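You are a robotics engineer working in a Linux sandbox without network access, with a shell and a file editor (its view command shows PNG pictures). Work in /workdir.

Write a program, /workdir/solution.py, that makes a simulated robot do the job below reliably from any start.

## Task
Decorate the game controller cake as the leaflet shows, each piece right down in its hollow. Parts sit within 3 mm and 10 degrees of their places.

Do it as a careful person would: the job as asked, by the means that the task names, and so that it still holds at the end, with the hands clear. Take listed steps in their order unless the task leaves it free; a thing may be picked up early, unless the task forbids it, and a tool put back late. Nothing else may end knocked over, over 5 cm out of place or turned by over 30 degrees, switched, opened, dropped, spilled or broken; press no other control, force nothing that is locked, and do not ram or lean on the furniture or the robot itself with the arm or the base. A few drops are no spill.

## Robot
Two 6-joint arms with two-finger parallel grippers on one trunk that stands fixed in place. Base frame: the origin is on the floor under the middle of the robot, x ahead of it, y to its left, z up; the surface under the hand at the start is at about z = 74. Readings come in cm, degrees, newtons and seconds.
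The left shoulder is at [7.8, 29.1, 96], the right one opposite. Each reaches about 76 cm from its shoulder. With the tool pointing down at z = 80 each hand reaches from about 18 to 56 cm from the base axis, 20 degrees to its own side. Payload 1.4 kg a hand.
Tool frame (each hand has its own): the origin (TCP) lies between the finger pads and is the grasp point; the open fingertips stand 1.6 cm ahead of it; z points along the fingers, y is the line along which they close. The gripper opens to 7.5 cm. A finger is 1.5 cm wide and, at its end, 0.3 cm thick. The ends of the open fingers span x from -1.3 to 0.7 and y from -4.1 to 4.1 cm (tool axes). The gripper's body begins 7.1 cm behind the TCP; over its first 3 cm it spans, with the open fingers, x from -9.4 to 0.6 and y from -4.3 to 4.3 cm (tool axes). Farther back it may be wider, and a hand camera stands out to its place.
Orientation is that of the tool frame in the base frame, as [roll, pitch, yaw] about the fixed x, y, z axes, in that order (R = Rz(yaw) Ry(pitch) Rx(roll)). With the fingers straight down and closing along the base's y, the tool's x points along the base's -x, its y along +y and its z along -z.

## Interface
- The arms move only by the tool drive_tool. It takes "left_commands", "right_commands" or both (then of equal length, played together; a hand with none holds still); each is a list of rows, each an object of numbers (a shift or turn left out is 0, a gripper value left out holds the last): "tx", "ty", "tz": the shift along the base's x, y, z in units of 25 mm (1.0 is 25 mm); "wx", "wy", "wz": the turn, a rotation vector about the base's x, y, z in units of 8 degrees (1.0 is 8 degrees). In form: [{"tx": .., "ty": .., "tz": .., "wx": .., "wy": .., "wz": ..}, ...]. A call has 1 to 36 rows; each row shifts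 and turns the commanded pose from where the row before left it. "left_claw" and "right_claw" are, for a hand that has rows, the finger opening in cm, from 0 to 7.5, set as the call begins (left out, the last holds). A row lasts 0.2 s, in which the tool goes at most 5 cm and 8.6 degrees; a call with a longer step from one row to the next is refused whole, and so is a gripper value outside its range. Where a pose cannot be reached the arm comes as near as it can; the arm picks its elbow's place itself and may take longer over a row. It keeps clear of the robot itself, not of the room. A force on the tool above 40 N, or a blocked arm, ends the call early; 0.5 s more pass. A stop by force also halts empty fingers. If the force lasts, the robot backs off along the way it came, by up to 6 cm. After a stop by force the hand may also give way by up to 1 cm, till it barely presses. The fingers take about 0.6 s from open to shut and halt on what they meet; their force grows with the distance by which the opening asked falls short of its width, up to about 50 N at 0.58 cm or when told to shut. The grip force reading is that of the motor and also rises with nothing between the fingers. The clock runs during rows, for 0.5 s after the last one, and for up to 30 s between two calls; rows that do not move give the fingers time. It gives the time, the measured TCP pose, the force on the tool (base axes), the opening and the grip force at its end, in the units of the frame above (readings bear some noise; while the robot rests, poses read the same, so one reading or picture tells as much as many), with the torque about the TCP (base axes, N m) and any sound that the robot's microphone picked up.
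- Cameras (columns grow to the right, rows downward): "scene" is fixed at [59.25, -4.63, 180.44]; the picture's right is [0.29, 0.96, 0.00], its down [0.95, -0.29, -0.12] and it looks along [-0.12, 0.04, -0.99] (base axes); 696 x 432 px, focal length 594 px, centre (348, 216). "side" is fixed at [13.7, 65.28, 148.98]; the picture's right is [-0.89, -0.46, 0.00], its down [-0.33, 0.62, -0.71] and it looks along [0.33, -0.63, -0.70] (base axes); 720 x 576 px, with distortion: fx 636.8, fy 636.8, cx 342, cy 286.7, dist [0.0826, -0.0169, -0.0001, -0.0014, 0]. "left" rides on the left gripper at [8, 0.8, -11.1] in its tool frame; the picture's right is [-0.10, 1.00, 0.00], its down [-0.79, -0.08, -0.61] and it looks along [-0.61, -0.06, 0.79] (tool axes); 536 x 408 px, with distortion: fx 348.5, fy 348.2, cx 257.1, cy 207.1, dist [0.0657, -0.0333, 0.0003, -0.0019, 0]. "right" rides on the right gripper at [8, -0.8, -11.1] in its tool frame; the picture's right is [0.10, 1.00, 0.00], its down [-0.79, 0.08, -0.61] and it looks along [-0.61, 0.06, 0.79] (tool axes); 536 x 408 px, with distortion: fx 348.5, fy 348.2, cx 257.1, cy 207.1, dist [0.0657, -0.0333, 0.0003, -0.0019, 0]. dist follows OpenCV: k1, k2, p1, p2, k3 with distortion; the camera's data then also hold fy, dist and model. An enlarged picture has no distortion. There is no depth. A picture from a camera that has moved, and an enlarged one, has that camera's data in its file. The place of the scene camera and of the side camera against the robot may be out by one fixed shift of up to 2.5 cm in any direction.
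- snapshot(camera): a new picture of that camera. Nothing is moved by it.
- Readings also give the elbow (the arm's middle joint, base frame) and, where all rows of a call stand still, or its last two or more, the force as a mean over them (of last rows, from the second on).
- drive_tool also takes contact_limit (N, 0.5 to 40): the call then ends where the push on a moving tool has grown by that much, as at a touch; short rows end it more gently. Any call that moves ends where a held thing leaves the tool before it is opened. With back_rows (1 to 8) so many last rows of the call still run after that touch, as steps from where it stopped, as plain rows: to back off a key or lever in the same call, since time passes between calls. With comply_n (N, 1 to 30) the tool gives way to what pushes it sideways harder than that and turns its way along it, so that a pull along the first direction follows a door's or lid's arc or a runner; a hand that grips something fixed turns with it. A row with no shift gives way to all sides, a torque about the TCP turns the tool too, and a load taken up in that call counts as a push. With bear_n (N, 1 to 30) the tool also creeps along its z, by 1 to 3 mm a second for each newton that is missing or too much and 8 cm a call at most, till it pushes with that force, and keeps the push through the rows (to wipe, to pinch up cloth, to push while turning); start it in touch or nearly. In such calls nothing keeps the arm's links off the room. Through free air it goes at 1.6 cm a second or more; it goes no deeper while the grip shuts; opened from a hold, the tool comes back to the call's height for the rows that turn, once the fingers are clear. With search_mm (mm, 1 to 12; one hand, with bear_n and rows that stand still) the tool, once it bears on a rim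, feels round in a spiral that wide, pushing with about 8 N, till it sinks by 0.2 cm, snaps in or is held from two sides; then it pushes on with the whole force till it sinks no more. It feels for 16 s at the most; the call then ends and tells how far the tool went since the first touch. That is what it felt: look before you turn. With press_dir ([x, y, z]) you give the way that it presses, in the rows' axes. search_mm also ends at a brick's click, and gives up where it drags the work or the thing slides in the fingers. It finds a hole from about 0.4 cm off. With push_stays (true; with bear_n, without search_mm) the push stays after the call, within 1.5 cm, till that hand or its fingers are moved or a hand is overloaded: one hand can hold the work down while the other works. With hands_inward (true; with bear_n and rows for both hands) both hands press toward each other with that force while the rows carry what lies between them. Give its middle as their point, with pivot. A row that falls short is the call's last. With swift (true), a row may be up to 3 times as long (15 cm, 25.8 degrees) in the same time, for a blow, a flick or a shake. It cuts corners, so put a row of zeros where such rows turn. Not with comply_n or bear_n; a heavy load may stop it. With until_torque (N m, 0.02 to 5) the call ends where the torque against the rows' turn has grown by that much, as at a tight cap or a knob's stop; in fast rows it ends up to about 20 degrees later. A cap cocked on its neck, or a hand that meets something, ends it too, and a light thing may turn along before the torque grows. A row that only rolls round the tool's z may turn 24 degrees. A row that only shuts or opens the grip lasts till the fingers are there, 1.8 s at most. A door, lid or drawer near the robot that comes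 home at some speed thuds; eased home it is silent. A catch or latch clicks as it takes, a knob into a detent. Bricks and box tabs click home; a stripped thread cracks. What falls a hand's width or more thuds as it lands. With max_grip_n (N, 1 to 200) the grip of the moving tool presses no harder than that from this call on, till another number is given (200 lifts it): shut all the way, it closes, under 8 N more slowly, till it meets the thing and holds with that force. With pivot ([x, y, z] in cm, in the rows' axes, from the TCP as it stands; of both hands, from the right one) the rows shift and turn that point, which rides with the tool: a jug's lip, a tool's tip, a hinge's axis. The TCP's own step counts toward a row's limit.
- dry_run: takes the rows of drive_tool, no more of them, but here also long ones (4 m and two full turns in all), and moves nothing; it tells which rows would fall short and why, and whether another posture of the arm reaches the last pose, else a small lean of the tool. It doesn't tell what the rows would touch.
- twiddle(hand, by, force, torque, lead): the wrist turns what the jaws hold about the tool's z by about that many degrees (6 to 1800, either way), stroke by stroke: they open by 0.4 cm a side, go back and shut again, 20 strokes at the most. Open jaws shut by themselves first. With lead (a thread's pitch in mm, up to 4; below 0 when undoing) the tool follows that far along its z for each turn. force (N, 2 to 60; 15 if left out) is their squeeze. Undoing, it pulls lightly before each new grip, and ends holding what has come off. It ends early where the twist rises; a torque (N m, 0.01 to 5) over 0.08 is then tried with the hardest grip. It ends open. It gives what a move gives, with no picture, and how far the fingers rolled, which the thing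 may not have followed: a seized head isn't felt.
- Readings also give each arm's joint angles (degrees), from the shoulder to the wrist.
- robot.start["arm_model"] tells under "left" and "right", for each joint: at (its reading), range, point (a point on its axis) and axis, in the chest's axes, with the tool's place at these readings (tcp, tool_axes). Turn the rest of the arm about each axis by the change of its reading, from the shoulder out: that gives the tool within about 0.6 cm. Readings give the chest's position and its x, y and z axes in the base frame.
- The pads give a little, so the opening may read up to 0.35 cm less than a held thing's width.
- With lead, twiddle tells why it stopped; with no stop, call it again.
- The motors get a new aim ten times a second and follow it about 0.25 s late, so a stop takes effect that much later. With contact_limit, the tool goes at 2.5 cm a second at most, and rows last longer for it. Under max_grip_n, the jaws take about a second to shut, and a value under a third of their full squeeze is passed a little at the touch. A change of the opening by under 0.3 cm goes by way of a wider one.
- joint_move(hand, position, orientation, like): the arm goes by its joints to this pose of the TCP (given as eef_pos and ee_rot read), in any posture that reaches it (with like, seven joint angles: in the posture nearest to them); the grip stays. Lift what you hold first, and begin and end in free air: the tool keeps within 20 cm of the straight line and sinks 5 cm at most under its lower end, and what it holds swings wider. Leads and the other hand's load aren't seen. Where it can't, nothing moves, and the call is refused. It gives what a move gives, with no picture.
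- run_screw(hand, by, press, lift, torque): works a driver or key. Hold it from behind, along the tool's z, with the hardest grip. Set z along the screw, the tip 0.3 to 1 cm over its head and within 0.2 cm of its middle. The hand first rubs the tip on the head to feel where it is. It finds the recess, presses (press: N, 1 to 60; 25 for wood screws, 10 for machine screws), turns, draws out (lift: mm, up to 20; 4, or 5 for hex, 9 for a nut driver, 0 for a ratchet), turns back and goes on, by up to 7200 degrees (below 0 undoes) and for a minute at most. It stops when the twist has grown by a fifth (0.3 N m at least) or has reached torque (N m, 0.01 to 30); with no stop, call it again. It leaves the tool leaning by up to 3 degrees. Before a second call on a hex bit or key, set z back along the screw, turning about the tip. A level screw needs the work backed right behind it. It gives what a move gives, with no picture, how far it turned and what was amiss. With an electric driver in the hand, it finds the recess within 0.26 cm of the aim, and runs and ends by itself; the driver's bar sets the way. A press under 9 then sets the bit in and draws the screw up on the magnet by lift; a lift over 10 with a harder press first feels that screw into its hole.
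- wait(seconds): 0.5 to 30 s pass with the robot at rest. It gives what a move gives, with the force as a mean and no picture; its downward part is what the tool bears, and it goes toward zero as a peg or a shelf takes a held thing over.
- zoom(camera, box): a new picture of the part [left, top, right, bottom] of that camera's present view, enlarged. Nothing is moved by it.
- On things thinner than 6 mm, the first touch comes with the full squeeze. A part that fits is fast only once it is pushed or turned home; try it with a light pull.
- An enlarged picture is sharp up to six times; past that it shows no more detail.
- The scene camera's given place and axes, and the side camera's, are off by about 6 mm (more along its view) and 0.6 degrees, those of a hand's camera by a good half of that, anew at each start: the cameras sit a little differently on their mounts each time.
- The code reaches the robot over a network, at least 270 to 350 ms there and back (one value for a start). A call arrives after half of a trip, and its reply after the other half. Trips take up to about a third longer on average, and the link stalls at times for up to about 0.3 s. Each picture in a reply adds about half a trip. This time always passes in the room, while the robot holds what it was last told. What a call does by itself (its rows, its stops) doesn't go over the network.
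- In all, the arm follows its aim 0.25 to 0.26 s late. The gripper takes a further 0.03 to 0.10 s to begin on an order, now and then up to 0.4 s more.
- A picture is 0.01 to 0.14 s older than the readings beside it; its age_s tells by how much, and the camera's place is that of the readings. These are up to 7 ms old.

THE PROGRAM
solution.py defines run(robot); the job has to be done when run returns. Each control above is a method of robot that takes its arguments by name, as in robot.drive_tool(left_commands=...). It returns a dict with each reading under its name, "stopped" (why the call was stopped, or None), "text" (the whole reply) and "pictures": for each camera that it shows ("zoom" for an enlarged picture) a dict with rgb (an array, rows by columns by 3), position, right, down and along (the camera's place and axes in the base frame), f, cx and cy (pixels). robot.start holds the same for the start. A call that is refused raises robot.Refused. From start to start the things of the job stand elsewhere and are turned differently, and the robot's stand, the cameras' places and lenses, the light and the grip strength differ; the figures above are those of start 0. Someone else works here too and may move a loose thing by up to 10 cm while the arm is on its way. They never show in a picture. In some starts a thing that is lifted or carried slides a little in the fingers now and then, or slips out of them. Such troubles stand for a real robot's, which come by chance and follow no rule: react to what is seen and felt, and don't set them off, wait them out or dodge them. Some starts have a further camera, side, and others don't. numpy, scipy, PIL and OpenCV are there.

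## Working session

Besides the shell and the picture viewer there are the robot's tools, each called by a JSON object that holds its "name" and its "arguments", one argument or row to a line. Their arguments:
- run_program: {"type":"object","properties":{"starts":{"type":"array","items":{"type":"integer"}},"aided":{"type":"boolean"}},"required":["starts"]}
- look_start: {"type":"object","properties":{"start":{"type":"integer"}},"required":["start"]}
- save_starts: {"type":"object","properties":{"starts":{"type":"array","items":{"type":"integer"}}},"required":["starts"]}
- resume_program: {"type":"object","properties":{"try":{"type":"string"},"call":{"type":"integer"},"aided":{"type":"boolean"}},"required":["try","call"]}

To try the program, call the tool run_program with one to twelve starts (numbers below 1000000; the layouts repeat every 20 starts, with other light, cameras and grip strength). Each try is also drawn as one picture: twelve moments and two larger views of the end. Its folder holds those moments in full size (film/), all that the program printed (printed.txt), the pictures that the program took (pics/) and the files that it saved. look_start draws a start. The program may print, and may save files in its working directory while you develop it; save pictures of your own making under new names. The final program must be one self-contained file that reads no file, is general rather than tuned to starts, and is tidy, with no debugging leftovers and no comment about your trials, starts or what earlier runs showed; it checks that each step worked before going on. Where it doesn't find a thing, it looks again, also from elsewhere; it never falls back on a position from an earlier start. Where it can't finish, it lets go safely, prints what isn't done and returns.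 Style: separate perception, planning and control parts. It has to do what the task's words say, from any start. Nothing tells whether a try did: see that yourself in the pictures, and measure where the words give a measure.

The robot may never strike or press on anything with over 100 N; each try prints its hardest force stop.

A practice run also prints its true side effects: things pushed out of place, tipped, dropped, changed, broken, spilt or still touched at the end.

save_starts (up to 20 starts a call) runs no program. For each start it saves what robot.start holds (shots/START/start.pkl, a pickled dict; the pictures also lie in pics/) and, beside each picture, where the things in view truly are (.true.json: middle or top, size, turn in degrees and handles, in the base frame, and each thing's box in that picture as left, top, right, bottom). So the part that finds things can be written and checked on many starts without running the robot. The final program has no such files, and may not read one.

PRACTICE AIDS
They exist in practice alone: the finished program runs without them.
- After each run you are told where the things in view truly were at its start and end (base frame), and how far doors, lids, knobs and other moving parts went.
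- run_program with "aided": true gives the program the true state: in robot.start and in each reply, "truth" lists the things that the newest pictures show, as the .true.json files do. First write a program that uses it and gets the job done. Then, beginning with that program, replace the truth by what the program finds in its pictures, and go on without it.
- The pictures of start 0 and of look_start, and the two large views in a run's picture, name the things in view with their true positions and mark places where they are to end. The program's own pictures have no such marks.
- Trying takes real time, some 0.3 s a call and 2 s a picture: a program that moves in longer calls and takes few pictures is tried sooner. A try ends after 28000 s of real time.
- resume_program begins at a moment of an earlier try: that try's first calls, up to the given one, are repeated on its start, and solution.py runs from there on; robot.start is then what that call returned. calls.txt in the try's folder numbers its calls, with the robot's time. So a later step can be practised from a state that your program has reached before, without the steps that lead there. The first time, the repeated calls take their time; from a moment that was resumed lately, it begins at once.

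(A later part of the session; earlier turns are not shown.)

```bash
cd /workdir && cat src/i_*.py exp/devtail.py
```

```text
# =====================================================================================================================
# The job: looking round, then picking, regrasping and setting in piece by piece, with a check after each step.
# =====================================================================================================================

# Poses of each hand for the first look round: distance and bearing from its base, height, lean and heading.
SURVEY = ((25, 8, 25, 5, 8), (33, 4, 29, 15, 4), (37, -32, 28, 15, -15), (29, -42, 25, 5, -15))


def looking_down(elevation, unlike=None, angle=50):
    """Cost of a view: it should be near, look down by this many degrees, and differ by an angle from a direction."""
    def cost(rays, distances):
        differing = 0 if unlike is None else (over(angle_between(rays, unlike) / DEG, angle) / 15) ** 2
        return ((np.arcsin(-rays[:, 2]) / DEG - elevation) / 10) ** 2 + distances / 6 + differing
    return cost


def looking_along(direction, distance):
    def cost(rays, distances):
        return (angle_between(rays, direction) / (12 * DEG)) ** 2 + ((distances - distance) / 6) ** 2
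    return cost


class Lookout:
    """Moves the arms about and keeps the scene up to date with their cameras."""

    def __init__(self, robot):
        self.arms = left, right = Arm(robot, "left"), Arm(robot, "right")
        left.other, right.other = right, left
        self.scene = None

    def rise(self, arm, planner):
        path = planner.ascent(arm, arm.angles)
        if len(path) > 1:
            arm.follow(path[:0:-3][::-1], 1.2, 0)

    def travel(self, arm, goals, planner):
        """Takes the arm to the first of the goals that it can get to, parking the other arm if that is in the way."""
        self.rise(arm, planner)
        for parked in (False, True):
            for goal in goals:
                corners = planner.route(arm, goal)
                if corners:
                    return arm.follow(corners)
            if parked or arm.other.piece:
                break
            self.park(arm.other)
        raise Setback(f"there is no clear way for the {arm.side} arm")

    def park(self, arm):
        planner = Planner(self.scene, arm.piece)
        self.rise(arm, planner)
        arm.follow(planner.route(arm, arm.home) or [raised(arm.angles, 10), arm.home])

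    def face(self, arm, planner, target, radius, cost):
        """Brings the arm's camera to a good place for seeing the target."""
        if arm.opening < 7 and not arm.piece:
            self.rise(arm, planner)
            arm.spread(OPEN)
        others = arm.other.angles if arm.other.busy else arm.other.home
        goals = planner.viewpoints(arm, target, radius, cost, others)
        if not arm.other.busy and len(goals) and gap_between(balls(arm.body, goals[0]), balls(arm.other.body, arm.other.angles)) < 12:
            self.park(arm.other)
        if not len(goals) or np.abs(goals[0] - arm.angles).max() > 2 * DEG:
            self.travel(arm, goals[:6], planner)

    def nearer_first(self, point):
        return sorted(self.arms, key=lambda arm: np.linalg.norm(point - arm.kinematics.base))

    def survey(self):
        """Looks over the table with both hands, and calibrates them on the cake. Returns the views."""
        views = []
        for arm in self.arms:
            arm.spread(OPEN)
            arm.follow([arm.home])
        for arm in self.arms:
            mounted = False
            for stance in SURVEY:
                arm.follow([arm.stance(*stance)])
                views.append(arm.look())
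                if not mounted:
                    arm.body.tint = views[-1].wood_tint()
                    mounted = arm.body.fit_mount(arm.look(pixel=(257, 190), zoom=1.8)) > 0.5
            arm.follow([arm.home])
        cake = self.calibrate(views, None)
        self.scene = Scene(cake, views)
        planner = Planner(self.scene)
        for arm in self.arms:
            toward = unit((cake[:3, 3] - arm.kinematics.base) * [1, 1, 0])
            for heading, elevation in ((-30, 60), (0, 30), (30, 50)):
                direction = about(2, heading * DEG) @ toward - np.tan(elevation * DEG) * EZ
                self.face(arm, planner, cake[:3, 3], 3, looking_along(direction, 30))
                views.append(arm.look(cake[:3, 3], 27))
            self.park(arm)
        self.scene = Scene(self.calibrate(views, cake), views)
        return views

    def calibrate(self, views, cake):
        """Finds the cake in the views, near the given pose if there is one, and calibrates the arms. Returns its pose."""
        bodies = [arm.body for arm in self.arms]
        for _ in range(3 if cake is None else 2):
            for view in views:
                view.update()
            found = [find_cake(view, TABLE_LEVEL + CAKE_HEIGHT, view.covered) if cake is None else
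                     fit_cake(view, cake, view.covered, firmness(1, 1.5 * DEG), 2) for view in views]
            found = [(view, fit, information) for view, (fit, information) in zip(views, found) if fit.support > 0.55 and fit.seen > 60]
            if not found:
                raise Setback("the cake is not to be seen")
            best = max((fit for _, fit, _ in found), key=lambda fit: fit.support ** 2 * fit.seen)
            cake = calibrate(bodies, [(view, inverse(view.pose) @ fit.place, information) for view, fit, information in found],
                             best.place if cake is None else cake)
        for view in views:
            view.update()
        return cake

    def examine(self, piece):
        """Takes a steep and a low look at where a piece is thought to be. Tells whether it is there."""
        scene, shape, near = self.scene, piece.shape, piece.pose[:3, 3]
        piece.sure, arm = False, self.nearer_first(near)[0]
        planner, views, pixels = Planner(scene, piece), [], []
        for elevation in (60, 25):
            unlike = views[0].rays(pixels[0]) if views else None
            self.face(arm, planner, near, shape.radius, looking_down(elevation, unlike))
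            views.append(arm.look(near, 2 * shape.radius + 6))
            pixels.append(scene.pick_out(views[-1], piece.name, near, 2 + shape.radius))
            if pixels[0] is None:
                return False
            if pixels[-1] is not None:
                near = meeting_point(views, pixels, near)
        fit = locate(scene, piece, views, near, 1 + abs(shape.parts[0][:, 2].mean()))
        piece.pose, piece.sure = fit.place, fit.support > 0.55
        return piece.sure

    def take_stock(self, views):
        """Finds the pieces that the views show, and looks at each closely."""
        scene, wanted = self.scene, [hollow.piece for hollow in HOLLOWS]
        likely = {name: scene.candidates(views, name)[:wanted.count(name) + 2] for name in PIECES}
        for name, found in likely.items():
            scene.pieces += [Thing(name, *PIECES[name], pose(position=place)) for place, _ in found[:max(1, wanted.count(name))]]
        for piece in sorted(scene.pieces, key=lambda piece: -piece.pose[1, 3]):
            if piece.name in wanted and not self.examine(piece):
                scene.pieces.remove(piece)

    def search(self, name, near):
        """Looks round for a piece, starting near a place and going on to whatever hasn't been seen yet."""
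        scene, tried = self.scene, []
        distances = np.linalg.norm(PLAN - near[:2], axis=-1)
        reach = np.min([np.linalg.norm(PLAN - arm.kinematics.base[:2], axis=-1) for arm in self.arms], 0)
        unseen = np.float32(scene.open & (reach < 68) & (PLAN[..., 0] > 22)) * (0.1 + np.exp(-(distances / 12) ** 2))
        for number in range(12):
            ground = scene.ground()
            index = np.unravel_index(np.argmax(blurred(unseen, 3 / CELL) * scene.open), unseen.shape)
            target, planner = np.r_[PLAN[index], ground[index] + 1], Planner(scene)
            arm = self.nearer_first(target)[int(number % 3 == 2)]
            try:
                self.face(arm, planner, target, 1, looking_along(-EZ, 40))
            except Setback:
                continue
            view = arm.look()
            for place, _ in sorted(scene.spot(view, name), key=lambda spot: -spot[1])[:3]:
                if all(np.linalg.norm(place - other) > 2 for other in tried[-6:]):
                    tried.append(place)
                    piece = Thing(name, *PIECES[name], pose(position=place))
                    if self.examine(piece):
                        scene.pieces.append(piece)
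                        return piece
            points = at_level(ground)
            hidden = view.covered | (view.mask([carry(scene.cake, CAKE_BODY)], 0.5))
            shown = view.shows(view.project(points), view.covered) & (view.shows(view.project(points), hidden) | (ground > scene.cake[2, 3] - 1))
            unseen *= np.where(grown(shown, -1.5), 0.03, 1) * np.where(np.linalg.norm(PLAN - target[:2], axis=-1) < 3, 0.3, 1)
        raise Setback(f"no {name} is to be found")


class Decorator(Lookout):
    """Takes the pieces to their hollows."""

    def __init__(self, robot):
        super().__init__(robot)
        self.filled = {}  # hollow: piece

    def spare(self, hollow):
        """A piece for the hollow, seen closely."""
        scene, seat = self.scene, (self.scene.cake @ hollow.seat())[:3, 3]
        loose = [piece for piece in scene.pieces if piece.name == hollow.piece and piece not in self.filled.values()]
        loose.sort(key=lambda piece: (piece.sure, np.linalg.norm(piece.pose[:3, 3] - seat)))
        if loose and (loose[0].sure or self.examine(loose[0])):
            return loose[0]
        if loose:
            scene.pieces.remove(loose[0])
        return self.search(hollow.piece, loose[0].pose[:3, 3] if loose else seat)

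    def approach(self, arm, angles, planner):
        """Takes the arm to where it can come straight down to these angles."""
        self.travel(arm, planner.ascent(arm, angles)[-1:], planner)

    def pick(self, handling):
        """Picks up the piece. Returns the arm that holds it."""
        scene, piece, choice = self.scene, handling.piece, handling.choose_grasp()
        if not choice:
            piece.sure = False
            raise Setback(f"there is no way to grasp the {piece.name}")
        arm, angles, width = choice
        self.rise(arm, handling)
        arm.spread(min(width + 2 * PICK_GAP, OPEN))
        self.approach(arm, angles, handling)
        piece.sure, middle = False, piece.pose[:3, 3]
        view = arm.look(middle, 2 * piece.shape.radius + 4)
        sight = Sight(view, scene.hidden(view, middle, scene.ground()[cells(middle)], piece))
        fit = refit(piece, piece.pose, [sight], firmness([0.4, 0.4, 0.08], np.array([1, 1, 3]) * DEG), 1.0, EZ)
        move = difference(fit.place, piece.pose)
        if fit.support < 0.5 or np.linalg.norm(move[:3]) > 0.9 or np.linalg.norm(move[3:]) > 10 * DEG:
            raise Setback(f"the {piece.name} is no longer where it was")
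        tool = shifted(arm.body.tool(angles), move[:3]) if piece.shape.round else fit.place @ inverse(piece.pose) @ arm.body.tool(angles)
        piece.pose = fit.place
        arm.slide(shifted(tool, 0.5 * (arm.tool[2, 3] - tool[2, 3]) * EZ))
        arm.slide(tool)
        arm.trim(tool, 0.07)
        hold = gripped(piece.shape, inverse(arm.tool) @ piece.pose)
        arm.shut()
        if not width - 0.5 < arm.opening < width + 0.3:
            arm.spread(min(width + 2 * PICK_GAP, OPEN))
            raise Setback(f"the fingers missed the {piece.name}")
        arm.piece, arm.hold, arm.width = piece, hold, width
        self.rise(arm, handling)
        self.check_hold(arm)
        return arm

    def check_hold(self, arm):
        """Looks how the piece sits in the fingers."""
        start = arm.tool @ arm.hold
        view = arm.look(start[:3, 3], 2 * arm.piece.shape.radius + 2.5)
        firm = firmness([0.25, 0.08, 0.25], np.array([1.5, 5, 1.5]) * DEG, view.tool[:3, :3])
        fit = refit(arm.piece, view.tool @ arm.hold, [Sight(view, view.covered)], firm, 1.0, view.tool[:3, 1])
        if fit.support > 0.4:
            arm.hold = inverse(view.tool) @ fit.place

    def put_down(self, arm, handling, angles, place):
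        """Leaves the held piece on the table, to be grasped anew."""
        piece = arm.piece
        self.approach(arm, angles, handling)
        self.check_hold(arm)
        tool = place @ inverse(arm.hold)
        arm.slide(shifted(tool, 1.5 * EZ))
        arm.slide(shifted(tool, -0.1 * EZ), 0.5, 0)
        piece.pose = pose(nearest_rest(piece.shape, place[:3, :3])[0], place[:3, 3])
        arm.spread(min(arm.width + 2 * PICK_GAP, OPEN))
        self.rise(arm, handling)

    def watch(self, arm, target, span, guess, reach, hidden=()):
        """A view of a place on the cake that is set right by the cake's rims, and the cake's pose as the arm has it."""
        view = arm.look(target, span)
        anchored, fit = anchor(view, self.scene, guess, view.mask(hidden, 0.3), reach)
        if anchored is None:
            raise Setback("the cake's hollows are not where they were")
        return anchored, fit.place

    def measure(self, arm, hollow, cakes, reach):
        """Sees with both cameras where the held piece is over the cake. Returns the cake's pose as the arm should take it."""
        scene, piece, watcher = self.scene, arm.piece, arm.other
        target = carry(scene.cake, [(*hollow.place, 0.5)])[0]
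        load = [carry(arm.tool @ arm.hold, part) for part in piece.shape.parts]
        own, cakes[arm] = self.watch(arm, target, 11, cakes[arm], reach, load)
        other, cakes[watcher] = self.watch(watcher, target, 11, cakes[watcher], reach, load)
        placed = [part for other_piece in self.filled.values() for part in other_piece.parts()]
        start = own.tool @ arm.hold
        sights = [Sight(own, own.gripper | scene.hidden(own, start[:3, 3], scene.cake[2, 3], piece), 0.01, 0.3),
                  Sight(other, other.gripper | other.mask(arm.parts(own.tool), 0.2), 0.01, 0.3)]
        firm = firmness(0.4, np.array([1.5, 4, 1.5]) * DEG, own.tool[:3, :3])
        fit = refit(piece, start, sights, firm, 1.0, own.tool[:3, 1])
        if min(fit.supports) < 0.35:
            raise Setback(f"the {piece.name} doesn't show clearly in the fingers")
        arm.hold = inverse(own.tool) @ shifted(fit.place, fit.drifts[0])
        return arm.tool @ arm.hold @ inverse(fit.place) @ scene.cake

    def insert(self, arm, handling, angles, place):
        """Sets the held piece into its hollow while the other hand's camera watches, and lets go of it."""
        scene, hollow, piece = self.scene, handling.hollow, arm.piece
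        seat = pose((inverse(scene.cake) @ place)[:3, :3], hollow.seat()[:3, 3])
        target = carry(scene.cake, [(*hollow.place, 0.4)])[0]
        self.approach(arm, angles, handling)
        own_ray = target - (arm.body.tool(angles) @ arm.body.mount)[:3, 3]
        self.face(arm.other, handling, target, 0.8, looking_down(32, own_ray, 75))
        cakes = {each: scene.cake for each in self.arms}
        cake = self.measure(arm, hollow, cakes, 1.0)

        def tool_at(height):
            return shifted(cake @ seat, (hollow.depth + height) * EZ) @ inverse(arm.hold)

        for attempt in range(4):
            arm.slide(tool_at(1.0))
            arm.slide(tool_at(0.45))
            for _ in range(3):
                cake = self.measure(arm, hollow, cakes, 0.25)
                miss = difference(tool_at(0.3), arm.tool)
                arm.trim(tool_at(0.3))
                if np.linalg.norm(miss[:2]) < 0.15:
                    break
            down = tool_at(-hollow.depth - 0.1)
            tips = carry(down, gripper_points(arm.opening, 4))[:, 2].min() - cake[2, 3]
            down = shifted(down, over(tips, 0) * EZ)
            arm.slide(down, 0.25, 0)
            if difference(tool_at(0), arm.tool)[2] > 0.35:
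                break
        else:
            raise Setback(f"the {piece.name} won't go into its hollow")
        piece.pose = scene.cake @ seat
        arm.spread(arm.width + 2 * RELEASE_GAP)
        arm.slide(shifted(arm.tool, 1.5 * EZ), 0.5)
        self.rise(arm, handling)
        self.verify(hollow, piece, [self.watch(each, target, 11, cakes[each], 0.5, piece.parts())[0] for each in (arm, arm.other)])

    def verify(self, hollow, piece, views):
        """Takes the hollow as filled if the views show the piece right down in it."""
        scene = self.scene
        level, middle = scene.cake[2, 3], piece.pose[:3, 3]
        sights = [Sight(view, scene.hidden(view, middle, level, piece), 0.01, 0.3, level + 0.15) for view in views]
        fit = fit_thing(piece, piece.pose, sights, firmness(0.3, 4 * DEG), 0.3)
        miss = difference(fit.place, piece.pose)
        if fit.support < 0.5 or np.linalg.norm(miss[:3]) > 0.25 or angle_between(fit.place[:3, 2], piece.pose[:3, 2]) > 8 * DEG:
            raise Setback(f"the {piece.name} doesn't sit right")
        piece.sure, self.filled[hollow] = True, piece

    def fill(self, hollow):
        for _ in range(10):
            try:
                handling = Handling(self.scene, self.arms, self.spare(hollow), hollow)
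                arm = self.pick(handling)
                arm.busy = True
                destination = handling.choose_destination(arm)
                if not destination:
                    raise Setback("there is nowhere to put the piece")
                angles, place, final = destination
                (self.insert if final else self.put_down)(arm, handling, angles, place)
                if final:
                    return True
            except Setback as setback:
                print(f"{hollow.piece}: {setback}")
                if any(arm.piece for arm in self.arms):
                    return False
            finally:
                for arm in self.arms:
                    arm.busy = False
        return False


def run(robot):
    job = Decorator(robot)
    job.take_stock(job.survey())
    for hollow in HOLLOWS:
        if not job.fill(hollow):
            break
    for arm in job.arms:
        job.park(arm)

# ---------------- dev instrumentation ----------------
import pickle, time, traceback, functools
np.set_printoptions(precision=2,suppress=True,linewidth=200)
EVENTS=[]; COUNT=[0]; MOVES=[]; JOB=[None]; T0=time.time()
def _gs(self):
    return {k:v for k,v in self.__dict__.items() if k not in('image','features','shares','gripper','covered')}
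View.__getstate__=_gs
View.__copy__=lambda self:(lambda v:(v.__dict__.update(self.__dict__),v)[1])(object.__new__(View))
def snap_scene(sc): return dict(cake=sc.cake.copy(),pieces=[(p.name,p.pose.copy(),p.sure) for p in sc.pieces])
def vinfo(v): return dict(n=v.n,pose=v.pose.copy(),tool=v.tool.copy(),focal=v.focal,centre=v.centre,opening=v.opening,tint=v.tint,other=v.other_arm,posture=v.posture,side=v.side)
def sinfo(s): return dict(view=vinfo(s.view),hidden=np.packbits(s.hidden),doubt=s.doubt,depth_doubt=s.depth_doubt,floor=s.floor)
def P(*a): print(f'[{COUNT[0]}]',*a,flush=True)
def wrap(owner,name,after=None,before=None):
    f=getattr(owner,name) if owner else globals()[name]
    def g(*a,**k):
        c=before(*a,**k) if before else None
        r=f(*a,**k)
        if after: after(r,c,*a,**k)
        return r
    setattr(owner,name,g) if owner else globals().__setitem__(name,g)
def a_look(v,c,arm,*a,**k): COUNT[0]+=1; v.n=COUNT[0]; v.side=arm.side; EVENTS.append(('look',vinfo(v)))
wrap(Arm,'look',a_look)
wrap(Arm,'follow',lambda r,c,arm,corners,*a,**k: MOVES.append((arm.side,c[0],np.array(corners),arm.angles,c[1],a,COUNT[0])),lambda arm,*a,**k:(arm.angles,arm.lags.copy()))
def dsc(f): return f"{f.place[:3,3]} tilt {angle_between(f.place[:3,2],EZ)/DEG:.0f} s{np.round(f.supports,2)} n{f.seen}"
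def a_loc(f,c,scene,thing,views,near,reach=1.5):
    P('locate',thing.name,dsc(f),'el',[int(np.arcsin(-unit(near-v.pose[:3,3])[2])/DEG) for v in views]); EVENTS.append(('locate',dict(name=thing.name,views=[vinfo(v) for v in views],near=near,reach=reach,place=f.place,scene=snap_scene(scene),index=scene.pieces.index(thing) if thing in scene.pieces else None)))
wrap(None,'locate',a_loc)
def a_refit(f,c,thing,start,sights,firm,reach,axis):
    d=difference(f.place,start); P('refit',sys._getframe(2).f_code.co_name,d[:3],d[3:]/DEG,'s',np.round(f.supports,2),f.seen); EVENTS.append(('refit',dict(name=thing.name,start=start,sights=[sinfo(s) for s in sights],firm=firm,reach=reach,axis=axis,place=f.place,drifts=f.drifts,by=sys._getframe(2).f_code.co_name)))
import sys
wrap(None,'refit',a_refit)
def a_anchor(r,c,view,scene,guess,hidden,reach):
    f=r[1]; EVENTS.append(('anchor',dict(view=vinfo(view),guess=guess,hidden=np.packbits(hidden),reach=reach,place=f.place,scene=snap_scene(scene),support=f.support)))
    if f.support<.7 or f.seen<40 or VERBOSE: P('  anchor',view.side,difference(f.place,guess)[:3],f'{f.support:.2f}',f.seen)
wrap(None,'anchor',a_anchor)
def a_meas(cake,c,job,arm,hollow,cakes,reach):
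    R=inverse(cake)@arm.tool@arm.hold; P('  piece-seat',R[:3,3]-hollow.seat()[:3,3],'tilt %.1f'%(np.arccos(abs(R[2,2]))/DEG),'yaw %.1f'%(wrapped(4*np.arctan2(R[1,0],R[0,0]))/4/DEG))
wrap(Decorator,'measure',a_meas)
wrap(Arm,'trim',lambda r,c,arm,tool,*a:P('  trim',c[0],'->',difference(tool,arm.tool)[:3],len(MOVES)-c[1]),lambda arm,tool,*a:(difference(tool,arm.tool)[:3],len(MOVES)))
wrap(Arm,'slide',lambda r,c,arm,tool,step=1.2,learn=.4:P('  pressed',difference(tool,arm.tool)[:3]) if learn==0 else None)
wrap(Arm,'shut',lambda r,c,arm:P('shut',arm.side,arm.opening,'lean %.0f'%(np.arcsin(-arm.tool[2,0])/DEG)))
wrap(Handling,'choose_destination',lambda r,c,h,arm:P('dest',r and (r[1][:3,3],'tilt %.0f'%(angle_between(r[1][:3,2],EZ)/DEG),r[2],'bend %.0f'%((r[0][2]-arm.kinematics.crank)/DEG))))
_ft=fit_thing
def fit_thing(thing,start,sights,firm,reach=.4,prior=None):
    f=_ft(thing,start,sights,firm,reach,prior)
    if sys._getframe(1).f_code.co_name=='verify':
        d=difference(f.place,start); P('verify',thing.name,d[:3],d[3:]/DEG,np.round(f.supports,2),f.seen); EVENTS.append(('refit',dict(name=thing.name,start=start,sights=[sinfo(s) for s in sights],firm=firm,reach=reach,axis=EZ,place=f.place,drifts=f.drifts,by='verify')))
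    return f
wrap(Decorator,'__init__',lambda r,c,job,robot:JOB.__setitem__(0,job))
wrap(Decorator,'fill',None,lambda job,h:P('=====',h.piece,'t %.0f cpu %.0f'%(time.time()-T0,time.process_time())))
def a_survey(views,c,job):
    sc=job.scene; P('cake',sc.cake[:3,3],'%.1f'%np.degrees(np.arctan2(sc.cake[1,0],sc.cake[0,0])),len(sc.boards),len(sc.holders))
    EVENTS.append(('scene',dict(cake=sc.cake,boards=[b.pose for b in sc.boards],holders=[b.pose for b in sc.holders],open=np.packbits(sc.open),bounds=np.float16(sc.bounds-sc.table),views=[vinfo(v) for v in views],
      bodies={a.side:(a.body.mount,a.body.tint,a.body.errors) for a in job.arms})))
wrap(Lookout,'survey',a_survey)
_run=run
def run(robot):
    cv2.setNumThreads(1)
    try: _run(robot)
    except Exception: traceback.print_exc(file=sys.stdout)
    finally:
        P('end t %.0f cpu %.0f'%(time.time()-T0,time.process_time()))
        st={k:(v if k!='pictures' else {c:{a:b for a,b in p.items() if a!='rgb'} for c,p in v.items()}) for k,v in robot.start.items()}
        pickle.dump(dict(events=EVENTS,moves=MOVES,start=st),open('ev.pkl','wb'))
```

```bash
cd /workdir && cat dev.py t15.py t21.py t23.py lay.py && cat data/r16/printed.txt | head -120; ls data/r16 | head; nproc; free -g
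```

```text
import sys,glob,json,pickle,os,time
exec(compile(''.join(open(f).read() for f in sorted(glob.glob('/workdir/src/[a-z]_*.py'))),'/workdir/.all.py','exec'))
open('/workdir/.all.py','w').write(''.join(open(f).read() for f in sorted(glob.glob('/workdir/src/[a-z]_*.py'))))
from mont import mont
np.set_printoptions(precision=2,suppress=True,linewidth=170)
def rd(r,h): return pose(Rotation.from_euler('xyz',r[h+'_ee_rot'],degrees=True).as_matrix(),r[h+'_eef_pos'])
def loadpic(f):
    p={k:(np.array(v) if isinstance(v,list) else v) for k,v in json.load(open(f[:-4]+'.json')).items()}
    p['rgb']=cv2.imread(f)[...,::-1].copy(); p['file']=f; return p
def campose(p):
    u,_,vt=np.linalg.svd(np.c_[p['right'],p['down'],p['along']]); return pose(u@vt,p['position'])
def picfiles(run):
    return sorted([f for f in glob.glob(run+'/pics/*.png') if not os.path.basename(f).startswith('000')],key=lambda f:int(os.path.basename(f).split('_')[0]))
def loadlog(run):
    L=pickle.load(open(run+'/log.pkl','rb')); fs=iter(picfiles(run))
    for e in L[1:]:
        for c,p in e[2].get('pictures',{}).items(): p['file']=next(fs)
    return L
SURVEYS=['data/s%d'%s for s in(29,24,33,35,37,39,20,25)]
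def shots(run):
    L=loadlog(run); out=[]
    for name,kw,r,ex in L:
        if name=='zoom':
            p=loadpic(r['pictures']['zoom']['file']); out.append(dict(ex['tag'],pic=p))
    return L[0][2],out
def bgr(v,gain=1.3): return np.uint8(np.clip(v.image[...,::-1]*gain,0,255)).copy()
def dots(im,px,col=(0,255,0),r=0):
    for p in px:
        if np.abs(p).max()<5000: cv2.circle(im,(int(round(p[0])),int(round(p[1]))),r,col,-1)
    return im
def draw_thing(im,v,shape,place,col=(0,255,0)): return dots(im,v.project(carry(place,silhouette(v,shape,place)[0])),col)
def draw_cake(im,v,cake,col=(0,255,0)): return dots(im,rim_samples(v,cake,v.gripper)[1],col)
PAL=dict(wood=(90,140,180),tan=(60,170,220),purple=(200,70,130),teal=(160,150,70),blue=(200,50,0),white=(255,255,255),black=(0,0,0),brown=(20,50,100),pink=(200,130,255),red=(0,0,255),orange=(0,130,255),yellow=(0,255,255),green=(0,200,0))
def classes(v): return np.uint8(sum(v.shares[k][...,None]*np.array(PAL[k]) for k in v.shares))
def load_views(run):
    st,S=shots(run); st['pictures']={h:loadpic(f'{run}/pics/000_{h}.png') for h in('left','right')} if os.path.exists(f'{run}/pics/000_left.json') else st['pictures']
    B={h:Body(h,st) for h in('left','right')}; V=[]
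    for s in S:
        b=B[s['side']]; q=b.kinematics.solve(campose(s['pic'])@inverse(b.given_mount))
        v=View(s['pic'],b,np.r_[q,s['slack']],s['opening']); v.tag=s['tag']; v.side=s['side']; V.append(v)
    return st,B,V
def load_cal(run):
    st,B,V=load_views(run)
    cake,c=pickle.load(open(run+'/cal.pkl','rb'))
    for h in B: B[h].mount,B[h].tint,B[h].errors=c[h]
    for v in V: v.update()
    tr=[t for t in st['truth'] if 'controller' in t['name']][0]
    W=cake@inverse(pose(about(2,tr['yaw']*DEG),np.array(tr['centre'])+[0,0,3]))  # true world -> my world
    return st,B,V,cake,W
class Run:
    def __init__(s,run):
        s.run=run; d=pickle.load(open(run+'/ev.pkl','rb')); s.events,s.moves,s.start=d['events'],d['moves'],d['start']; s.files=picfiles(run)
        st=dict(s.start); s.B={h:Body(h,st) for h in('left','right')}
        e=[e for k,e in s.events if k=='scene']
        if e:
            s.sc=e[0]
            for h,b in s.B.items(): b.mount,b.tint,b.errors=s.sc['bodies'][h]
    def of(s,kind): return [e for k,e in s.events if k==kind]
    def view(s,i):
        if isinstance(i,int): i=[e for e in s.of('look') if e['n']==i][0]
        v=View(loadpic(s.files[i['n']-1]),s.B[i['side']],i['posture'],i['opening'],i['other']); v.n=i['n']; v.side=i['side']
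        if i['n']>16: v.pose,v.tool=i['pose'],i['tool']
        return v
    def sight(s,i):
        v=s.view(i['view']); return Sight(v,np.unpackbits(i['hidden'])[:v.gripper.size].reshape(v.gripper.shape)>0,i['doubt'],i['depth_doubt'],i['floor'])
    def scene(s,snap=None):
        sc=object.__new__(Scene); e=s.sc; sc.cake=e['cake']; sc.table=sc.cake[2,3]-6
        sc.boards=[Thing('box',BOARD,('teal',),p) for p in e['boards']]; sc.holders=[Thing('box',HOLDER,('white',),p) for p in e['holders']]
        sc.open=np.unpackbits(e['open'])[:PLAN[...,0].size].reshape(PLAN.shape[:2])>0; sc.bounds=np.float32(e['bounds'])+np.float32(sc.table); sc.pieces=[]
        if snap: sc.cake=snap['cake']; sc.pieces=[Thing(n,*PIECES[n],p,u) for n,p,u in snap['pieces']]
        return sc
from dev import *
from multiprocessing import Pool
cv2.setNumThreads(1)
NAMES={'sugar cross':'cross','sugar bar':'bar','chocolate thumb stick':'stick',**{c+' sugar button':c+' button' for c in('orange','pink','green','yellow','red')}}
def one(run):
    st,B,V,cake,W=load_cal(run); t0=time.time()
    S=[v for v in V if v.tag in('survey','cake')]
    sc=Scene(cake,S); o=[run+' holders %d'%len(sc.holders)]; ims=[]
    Wi=inverse(W)
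    for v in V:
        if not isinstance(v.tag,dict): continue
        n=NAMES[v.tag['name']]; th=Thing(n,*PIECES[n]); c=carry(W,np.array([v.tag['centre']]))[0]
        sp=sc.spot(v,n)
        if not sp: o.append(n+' NOSPOT'); continue
        near=min(sp,key=lambda s:np.linalg.norm(s[0]-c))[0]
        oth=[u for u in S if u.shows(u.project(c)+np.array([[0,0],[25,0],[-25,0],[0,25],[0,-25]]),sc.hidden(u,c,74)).all()]
        oth=sorted(oth,key=lambda u:-angle_between(u.pose[:3,3]-c,v.pose[:3,3]-c)*u.scale(c))[:1]
        t0=time.time(); f,mg=locate(sc,th,[v]+oth,near,1.5+(n=='stick')); P=Wi@f.place
        _,r,tl=nearest_rest(th.shape,f.place[:3,:3])
        if not mg or np.linalg.norm(P[:3,3]-v.tag['centre'])>.5 or abs(min(angle_between(P[:3,2],EZ)/DEG,180 if th.shape.round else 180-angle_between(P[:3,2],EZ)/DEG)-v.tag['tilt'])>8: o.append('%s %s tilt %.0f/%d s%.2f m%.2f'%(n[:3],np.round(P[:3,3]-v.tag['centre'],1),angle_between(P[:3,2],EZ)/DEG,v.tag['tilt'],f.support,mg)+('' if th.shape.round else ' dy%.0f'%(wrapped(4*(np.arctan2(P[1,0],P[0,0])-v.tag['yaw']*DEG))/4/DEG)))
        im=draw_thing(bgr(v),v,th.shape,f.place); p=v.project(f.place[:3,3]).astype(int); p=np.clip(p,120,v.size-120)
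        ims.append(cv2.resize(im[p[1]-120:p[1]+120,p[0]-120:p[0]+120],(160,160),interpolation=cv2.INTER_AREA))
    return ' | '.join(o)+' t%.1f'%(time.time()-t0),(ims+[ims[0]*0]*10)[:10]
with Pool(2) as p: R=p.map(one,SURVEYS)
for o,_ in R: print(o)
mont(sum([r[1] for r in R],[]),'view/a.png',10)
from dev import *
# t21.py run n... : draws the events that end at these picture numbers
R=Run(sys.argv[1]); ims=[]
for n in map(int,sys.argv[2:]):
    for k,e in R.events:
        if k=='locate' and e['views'][-1]['n']==n:
            for i in e['views']:
                v=R.view(i); im=draw_thing(bgr(v),v,PIECES[e['name']][0],e['place']); cv2.putText(im,str(v.n),(5,20),0,.7,(0,0,255),2); ims.append(im)
        if k=='refit' and e['sights'][-1]['view']['n']==n:
            for i,d in zip(e['sights'],e['drifts']):
                s=R.sight(i); v=s.view; im=bgr(v); im[s.hidden]=im[s.hidden]*.8+np.array([0,0,50])
                draw_thing(im,v,PIECES[e['name']][0],e['start'],(255,0,0)); draw_thing(im,v,PIECES[e['name']][0],shifted(e['place'],d)); cv2.putText(im,str(v.n)+e['by'],(5,20),0,.7,(0,0,255),2); ims.append(im)
mont(ims,'view/a.png',3,330)
from dev import *
# redo locate events of a run
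R=Run(sys.argv[1]); ns=list(map(int,sys.argv[2:]))
for e in R.of('locate'):
    if ns and e['views'][-1]['n'] not in ns: continue
    sc=R.scene(e['scene']); th=sc.pieces[e['index']] if e['index'] is not None else Thing(e['name'],*PIECES[e['name']]); th.sure=False
    t=time.time(); f,m=locate(sc,th,[R.view(i) for i in e['views']],e['near'],e['reach'])
    print(e['views'][-1]['n'],e['name'],f.place[:3,3],'tilt %.0f'%(angle_between(f.place[:3,2],EZ)/DEG),np.round(f.supports,2),'m %.2f'%m,f.drifts[1:].ravel(),'t %.1f'%(time.time()-t))
from dev import *
def truth(s):
    best={}
    for f in sorted(glob.glob(f'shots/{s}/pics/*.true.json')):
        T=json.load(open(f))['things']
        for t in T: best[(t['name'],tuple(t['centre']))]=t
    return list(best.values())
if __name__=='__main__':
  for s in range(20):
    o=[]
    for t in truth(s):
        n=t['name'].replace('sugar ','').replace(' button','').replace('chocolate thumb ','').replace('controller ','').replace('button board','BB').replace('stick board','SB')
        c=t['centre']; o.append(f"{n}({c[0]:.0f},{c[1]:.0f},{c[2]-74:.1f})"+(f"y{t['yaw']:.0f}" if n in('cake','BB','SB') or 'leaf' in n else '')+(f"t{t['tilt']}" if t['tilt'] else ''))
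    print(s,' '.join(o))
[16] cake [50.03  3.75 79.93] -83.8 2 1
[18] locate stick [59.6  39.62 76.28] tilt 0 s[0.84 0.92] n280 el [56, 26]
[20] locate bar [51.64 36.8  75.93] tilt 52 s[0.85 0.52] n237 el [56, 24]
[22] locate cross [41.64 34.25 75.86] tilt 0 s[0.88 0.86] n407 el [63, 25]
[24] locate stick [59.85 25.35 80.09] tilt 29 s[0.38 0.02] n377 el [59, 24]
[26] locate bar [34.85 23.51 74.91] tilt 0 s[0.87 0.9 ] n269 el [62, 26]
[28] locate orange button [35.09 -2.5  75.06] tilt 0 s[0.83 0.88] n238 el [62, 25]
[30] locate pink button [ 36.5  -17.24  74.93] tilt 0 s[0.92 0.42] n237 el [62, 25]
[32] locate green button [ 35.42 -21.98  74.95] tilt 0 s[0.83 0.85] n242 el [64, 34]
[34] locate yellow button [ 63.22 -30.08  74.68] tilt 0 s[0.93 0.91] n246 el [61, 35]
[34] ===== cross t 340 cpu 69
[35] refit pick [-0.13  0.14 -0.05] [0.14 0.22 0.55] s [0.95] 224
[35]   trim [ 0.02 -0.02 -0.02] -> [ 0.02 -0.02 -0.02] 0
[35] shut left 4.96 lean 15
[36] refit check_hold [ 0.12 -0.03 -0.04] [ 0.07 -0.16  0.09] s [0.96] 188
[36] dest (array([51.56, 12.77, 80.28]), 'tilt 0', True, 'bend 53')
[37]   anchor left [ 0.11  0.02 -0.1 ] 0.90 226
[38]   anchor right [ 0.12  0.04 -0.07] 0.79 261
[38] refit measure [-0.03 -0.    0.03] [0.06 0.12 0.01] s [0.93 0.89] 325
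[38]   piece-seat [ 0.31 -0.32  2.96] tilt 0.2 yaw -0.5
[39]   anchor left [-0.13 -0.16 -0.04] 0.91 151
[40]   anchor right [-0.01  0.   -0.01] 0.83 148
[40] refit measure [-0.07 -0.01  0.05] [0.18 0.06 0.27] s [0.93 0.9 ] 319
[40]   piece-seat [-0.26  0.    1.26] tilt 0.4 yaw -0.1
[40]   trim [ 0.02 -0.25 -0.16] -> [-0.01 -0.03  0.04] 2
[41]   anchor left [-0.02  0.05  0.05] 0.92 141
[42]   anchor right [-0.03 -0.01 -0.01] 0.77 142
[42] refit measure [-0.04  0.01  0.03] [-0.33 -0.2  -0.6 ] s [0.9  0.91] 321
[42]   piece-seat [ 0.02 -0.05  0.98] tilt 0.8 yaw -0.4
[42]   trim [ 0.05 -0.01  0.12] -> [-0.01 -0.    0.15] 3
[42]   pressed [-0.05 -0.02 -0.25]
[43]   anchor left [0.08 0.02 0.06] 0.93 136
[44]   anchor right [ 0.04 -0.    0.02] 0.88 149
[44] verify cross [-0.01  0.01  0.19] [-0.03 -0.    0.17] [0.91 0.91] 192
[44] ===== bar t 430 cpu 73
[45] refit pick [0.21 0.15 0.03] [ 0.23  0.06 -0.26] s [0.73] 160
[45]   trim [0.04 0.02 0.05] -> [0.04 0.02 0.05] 0
[45] shut left 1.09 lean 30
[46] refit check_hold [-0.18 -0.2   0.  ] [-0.23  0.3   0.13] s [0.88] 99
[46] dest (array([53.49,  6.14, 80.28]), 'tilt 0', True, 'bend 44')
[47]   anchor left [ 0.02 -0.09 -0.11] 0.96 214
[48]   anchor right [ 0.1  -0.07 -0.01] 0.96 267
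[48] refit measure [ 0.01 -0.02 -0.01] [-0.01  0.24  0.53] s [0.9  0.89] 126
[48]   piece-seat [-0.27 -0.17  2.67] tilt 0.6 yaw 0.4
[49]   anchor left [-0.17 -0.2  -0.06] 0.90 155
[50]   anchor right [ 0.    0.01 -0.01] 0.95 236
[50] refit measure [-0.01 -0.02 -0.01] [ 0.24 -0.19 -0.17] s [0.89 0.91] 122
[50]   piece-seat [-0.34  0.28  1.58] tilt 0.7 yaw 0.1
[50]   trim [-0.24 -0.36 -0.48] -> [-0.4   0.13 -0.44] 3
[51]   anchor left [ 0.11  0.07 -0.01] 0.90 159
[52]   anchor right [-0.01  0.02  0.  ] 0.96 222
[52] refit measure [-0.    0.01  0.01] [ 0.13 -0.05 -0.03] s [0.88 0.9 ] 122
[52]   piece-seat [0.12 0.27 1.47] tilt 1.1 yaw 0.1
[52]   trim [-0.26  0.08 -0.37] -> [ 0.11 -0.04 -0.13] 3
[53]   anchor left [0.02 0.05 0.02] 0.90 149
[54]   anchor right [ 0.01  0.01 -0.03] 0.83 177
[54] refit measure [ 0.   -0.03 -0.01] [-0.1   0.01  0.1 ] s [0.9  0.91] 120
[54]   piece-seat [-0.09 -0.13  1.14] tilt 0.3 yaw 0.2
[54]   trim [ 0.13 -0.08 -0.04] -> [ 0.02  0.07 -0.04] 3
[54]   pressed [-0.04  0.05 -0.34]
[55]   anchor left [-0.1  -0.05  0.07] 0.91 180
[56]   anchor right [-0.01  0.03  0.  ] 0.86 183
[56] verify bar [-0.01  0.08  0.23] [ 0.15 -2.28 -0.05] [0.88 0.79] 59
[56] ===== bar t 561 cpu 76
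[57] refit pick [ 0.04 -0.17  0.01] [0.22 0.26 0.56] s [0.84] 160
[57]   trim [0.15 0.05 0.  ] -> [ 0.08 -0.14  0.03] 3
[57] shut left 2.54 lean 37
[58] refit check_hold [-0.06 -0.01 -0.11] [-0.62  0.05  0.2 ] s [0.48] 88
[58] dest (array([25.  ,  9.5 , 74.53]), 'tilt 90', False, 'bend 108')
[59] refit check_hold [ 0.07 -0.14 -0.28] [9.17 5.08 0.03] s [0.94] 90
[59]   pressed [-0.13  0.16 -0.63]
[61] locate bar [25.62  8.61 74.67] tilt 90 s[0.95 0.92] n261 el [60, 26]
[62] refit pick [-0.22  0.28  0.09] [-0.14  0.02 -0.17] s [0.96] 160
[62]   trim [-0.15  0.19 -0.14] -> [-0.06  0.09 -0.08] 3
[62] shut left 2.53 lean -30
[63] refit check_hold [ 0.04 -0.1   0.07] [-0.06  0.    0.42] s [0.92] 102
[63] dest (array([30.75, -9.5 , 74.91]), 'tilt 13', False, 'bend 111')
[64] refit check_hold [-0.    0.01 -0.  ] [-0.12  0.12  0.05] s [0.51] 103
[64]   pressed [-0.17  0.11 -0.3 ]
[66] locate bar [31.38 -8.97 74.92] tilt 0 s[0.72 0.78] n260 el [61, 34]
[67] refit pick [-0.43 -0.25  0.01] [-1.02 -0.04  0.23] s [0.95] 160
[67]   trim [ 0.01 -0.01 -0.04] -> [ 0.01 -0.01 -0.04] 0
[67] shut left 2.54 lean 31
[68] refit check_hold [-0.   -0.03  0.1 ] [-0.36 -0.13 -0.3 ] s [0.89] 114
[68] dest (array([53.93,  2.17, 80.28]), 'tilt 0', True, 'bend 44')
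[69]   anchor left [-0.09 -0.41 -0.13] 0.93 284
[70]   anchor right [ 0.07  0.08 -0.15] 0.95 341
[70] refit measure [-0.   -0.11  0.02] [0.41 0.11 0.12] s [0.27 0.8 ] 135
bar: the bar doesn't show clearly in the fingers
[70] end t 738 cpu 94
calls.txt
ev.pkl
film
film.png
pics
printed.txt
solution.py
2
               total        used        free      shared  buff/cache   available
Mem:               3           0           3           0           0           3
Swap:              0           0           0
```

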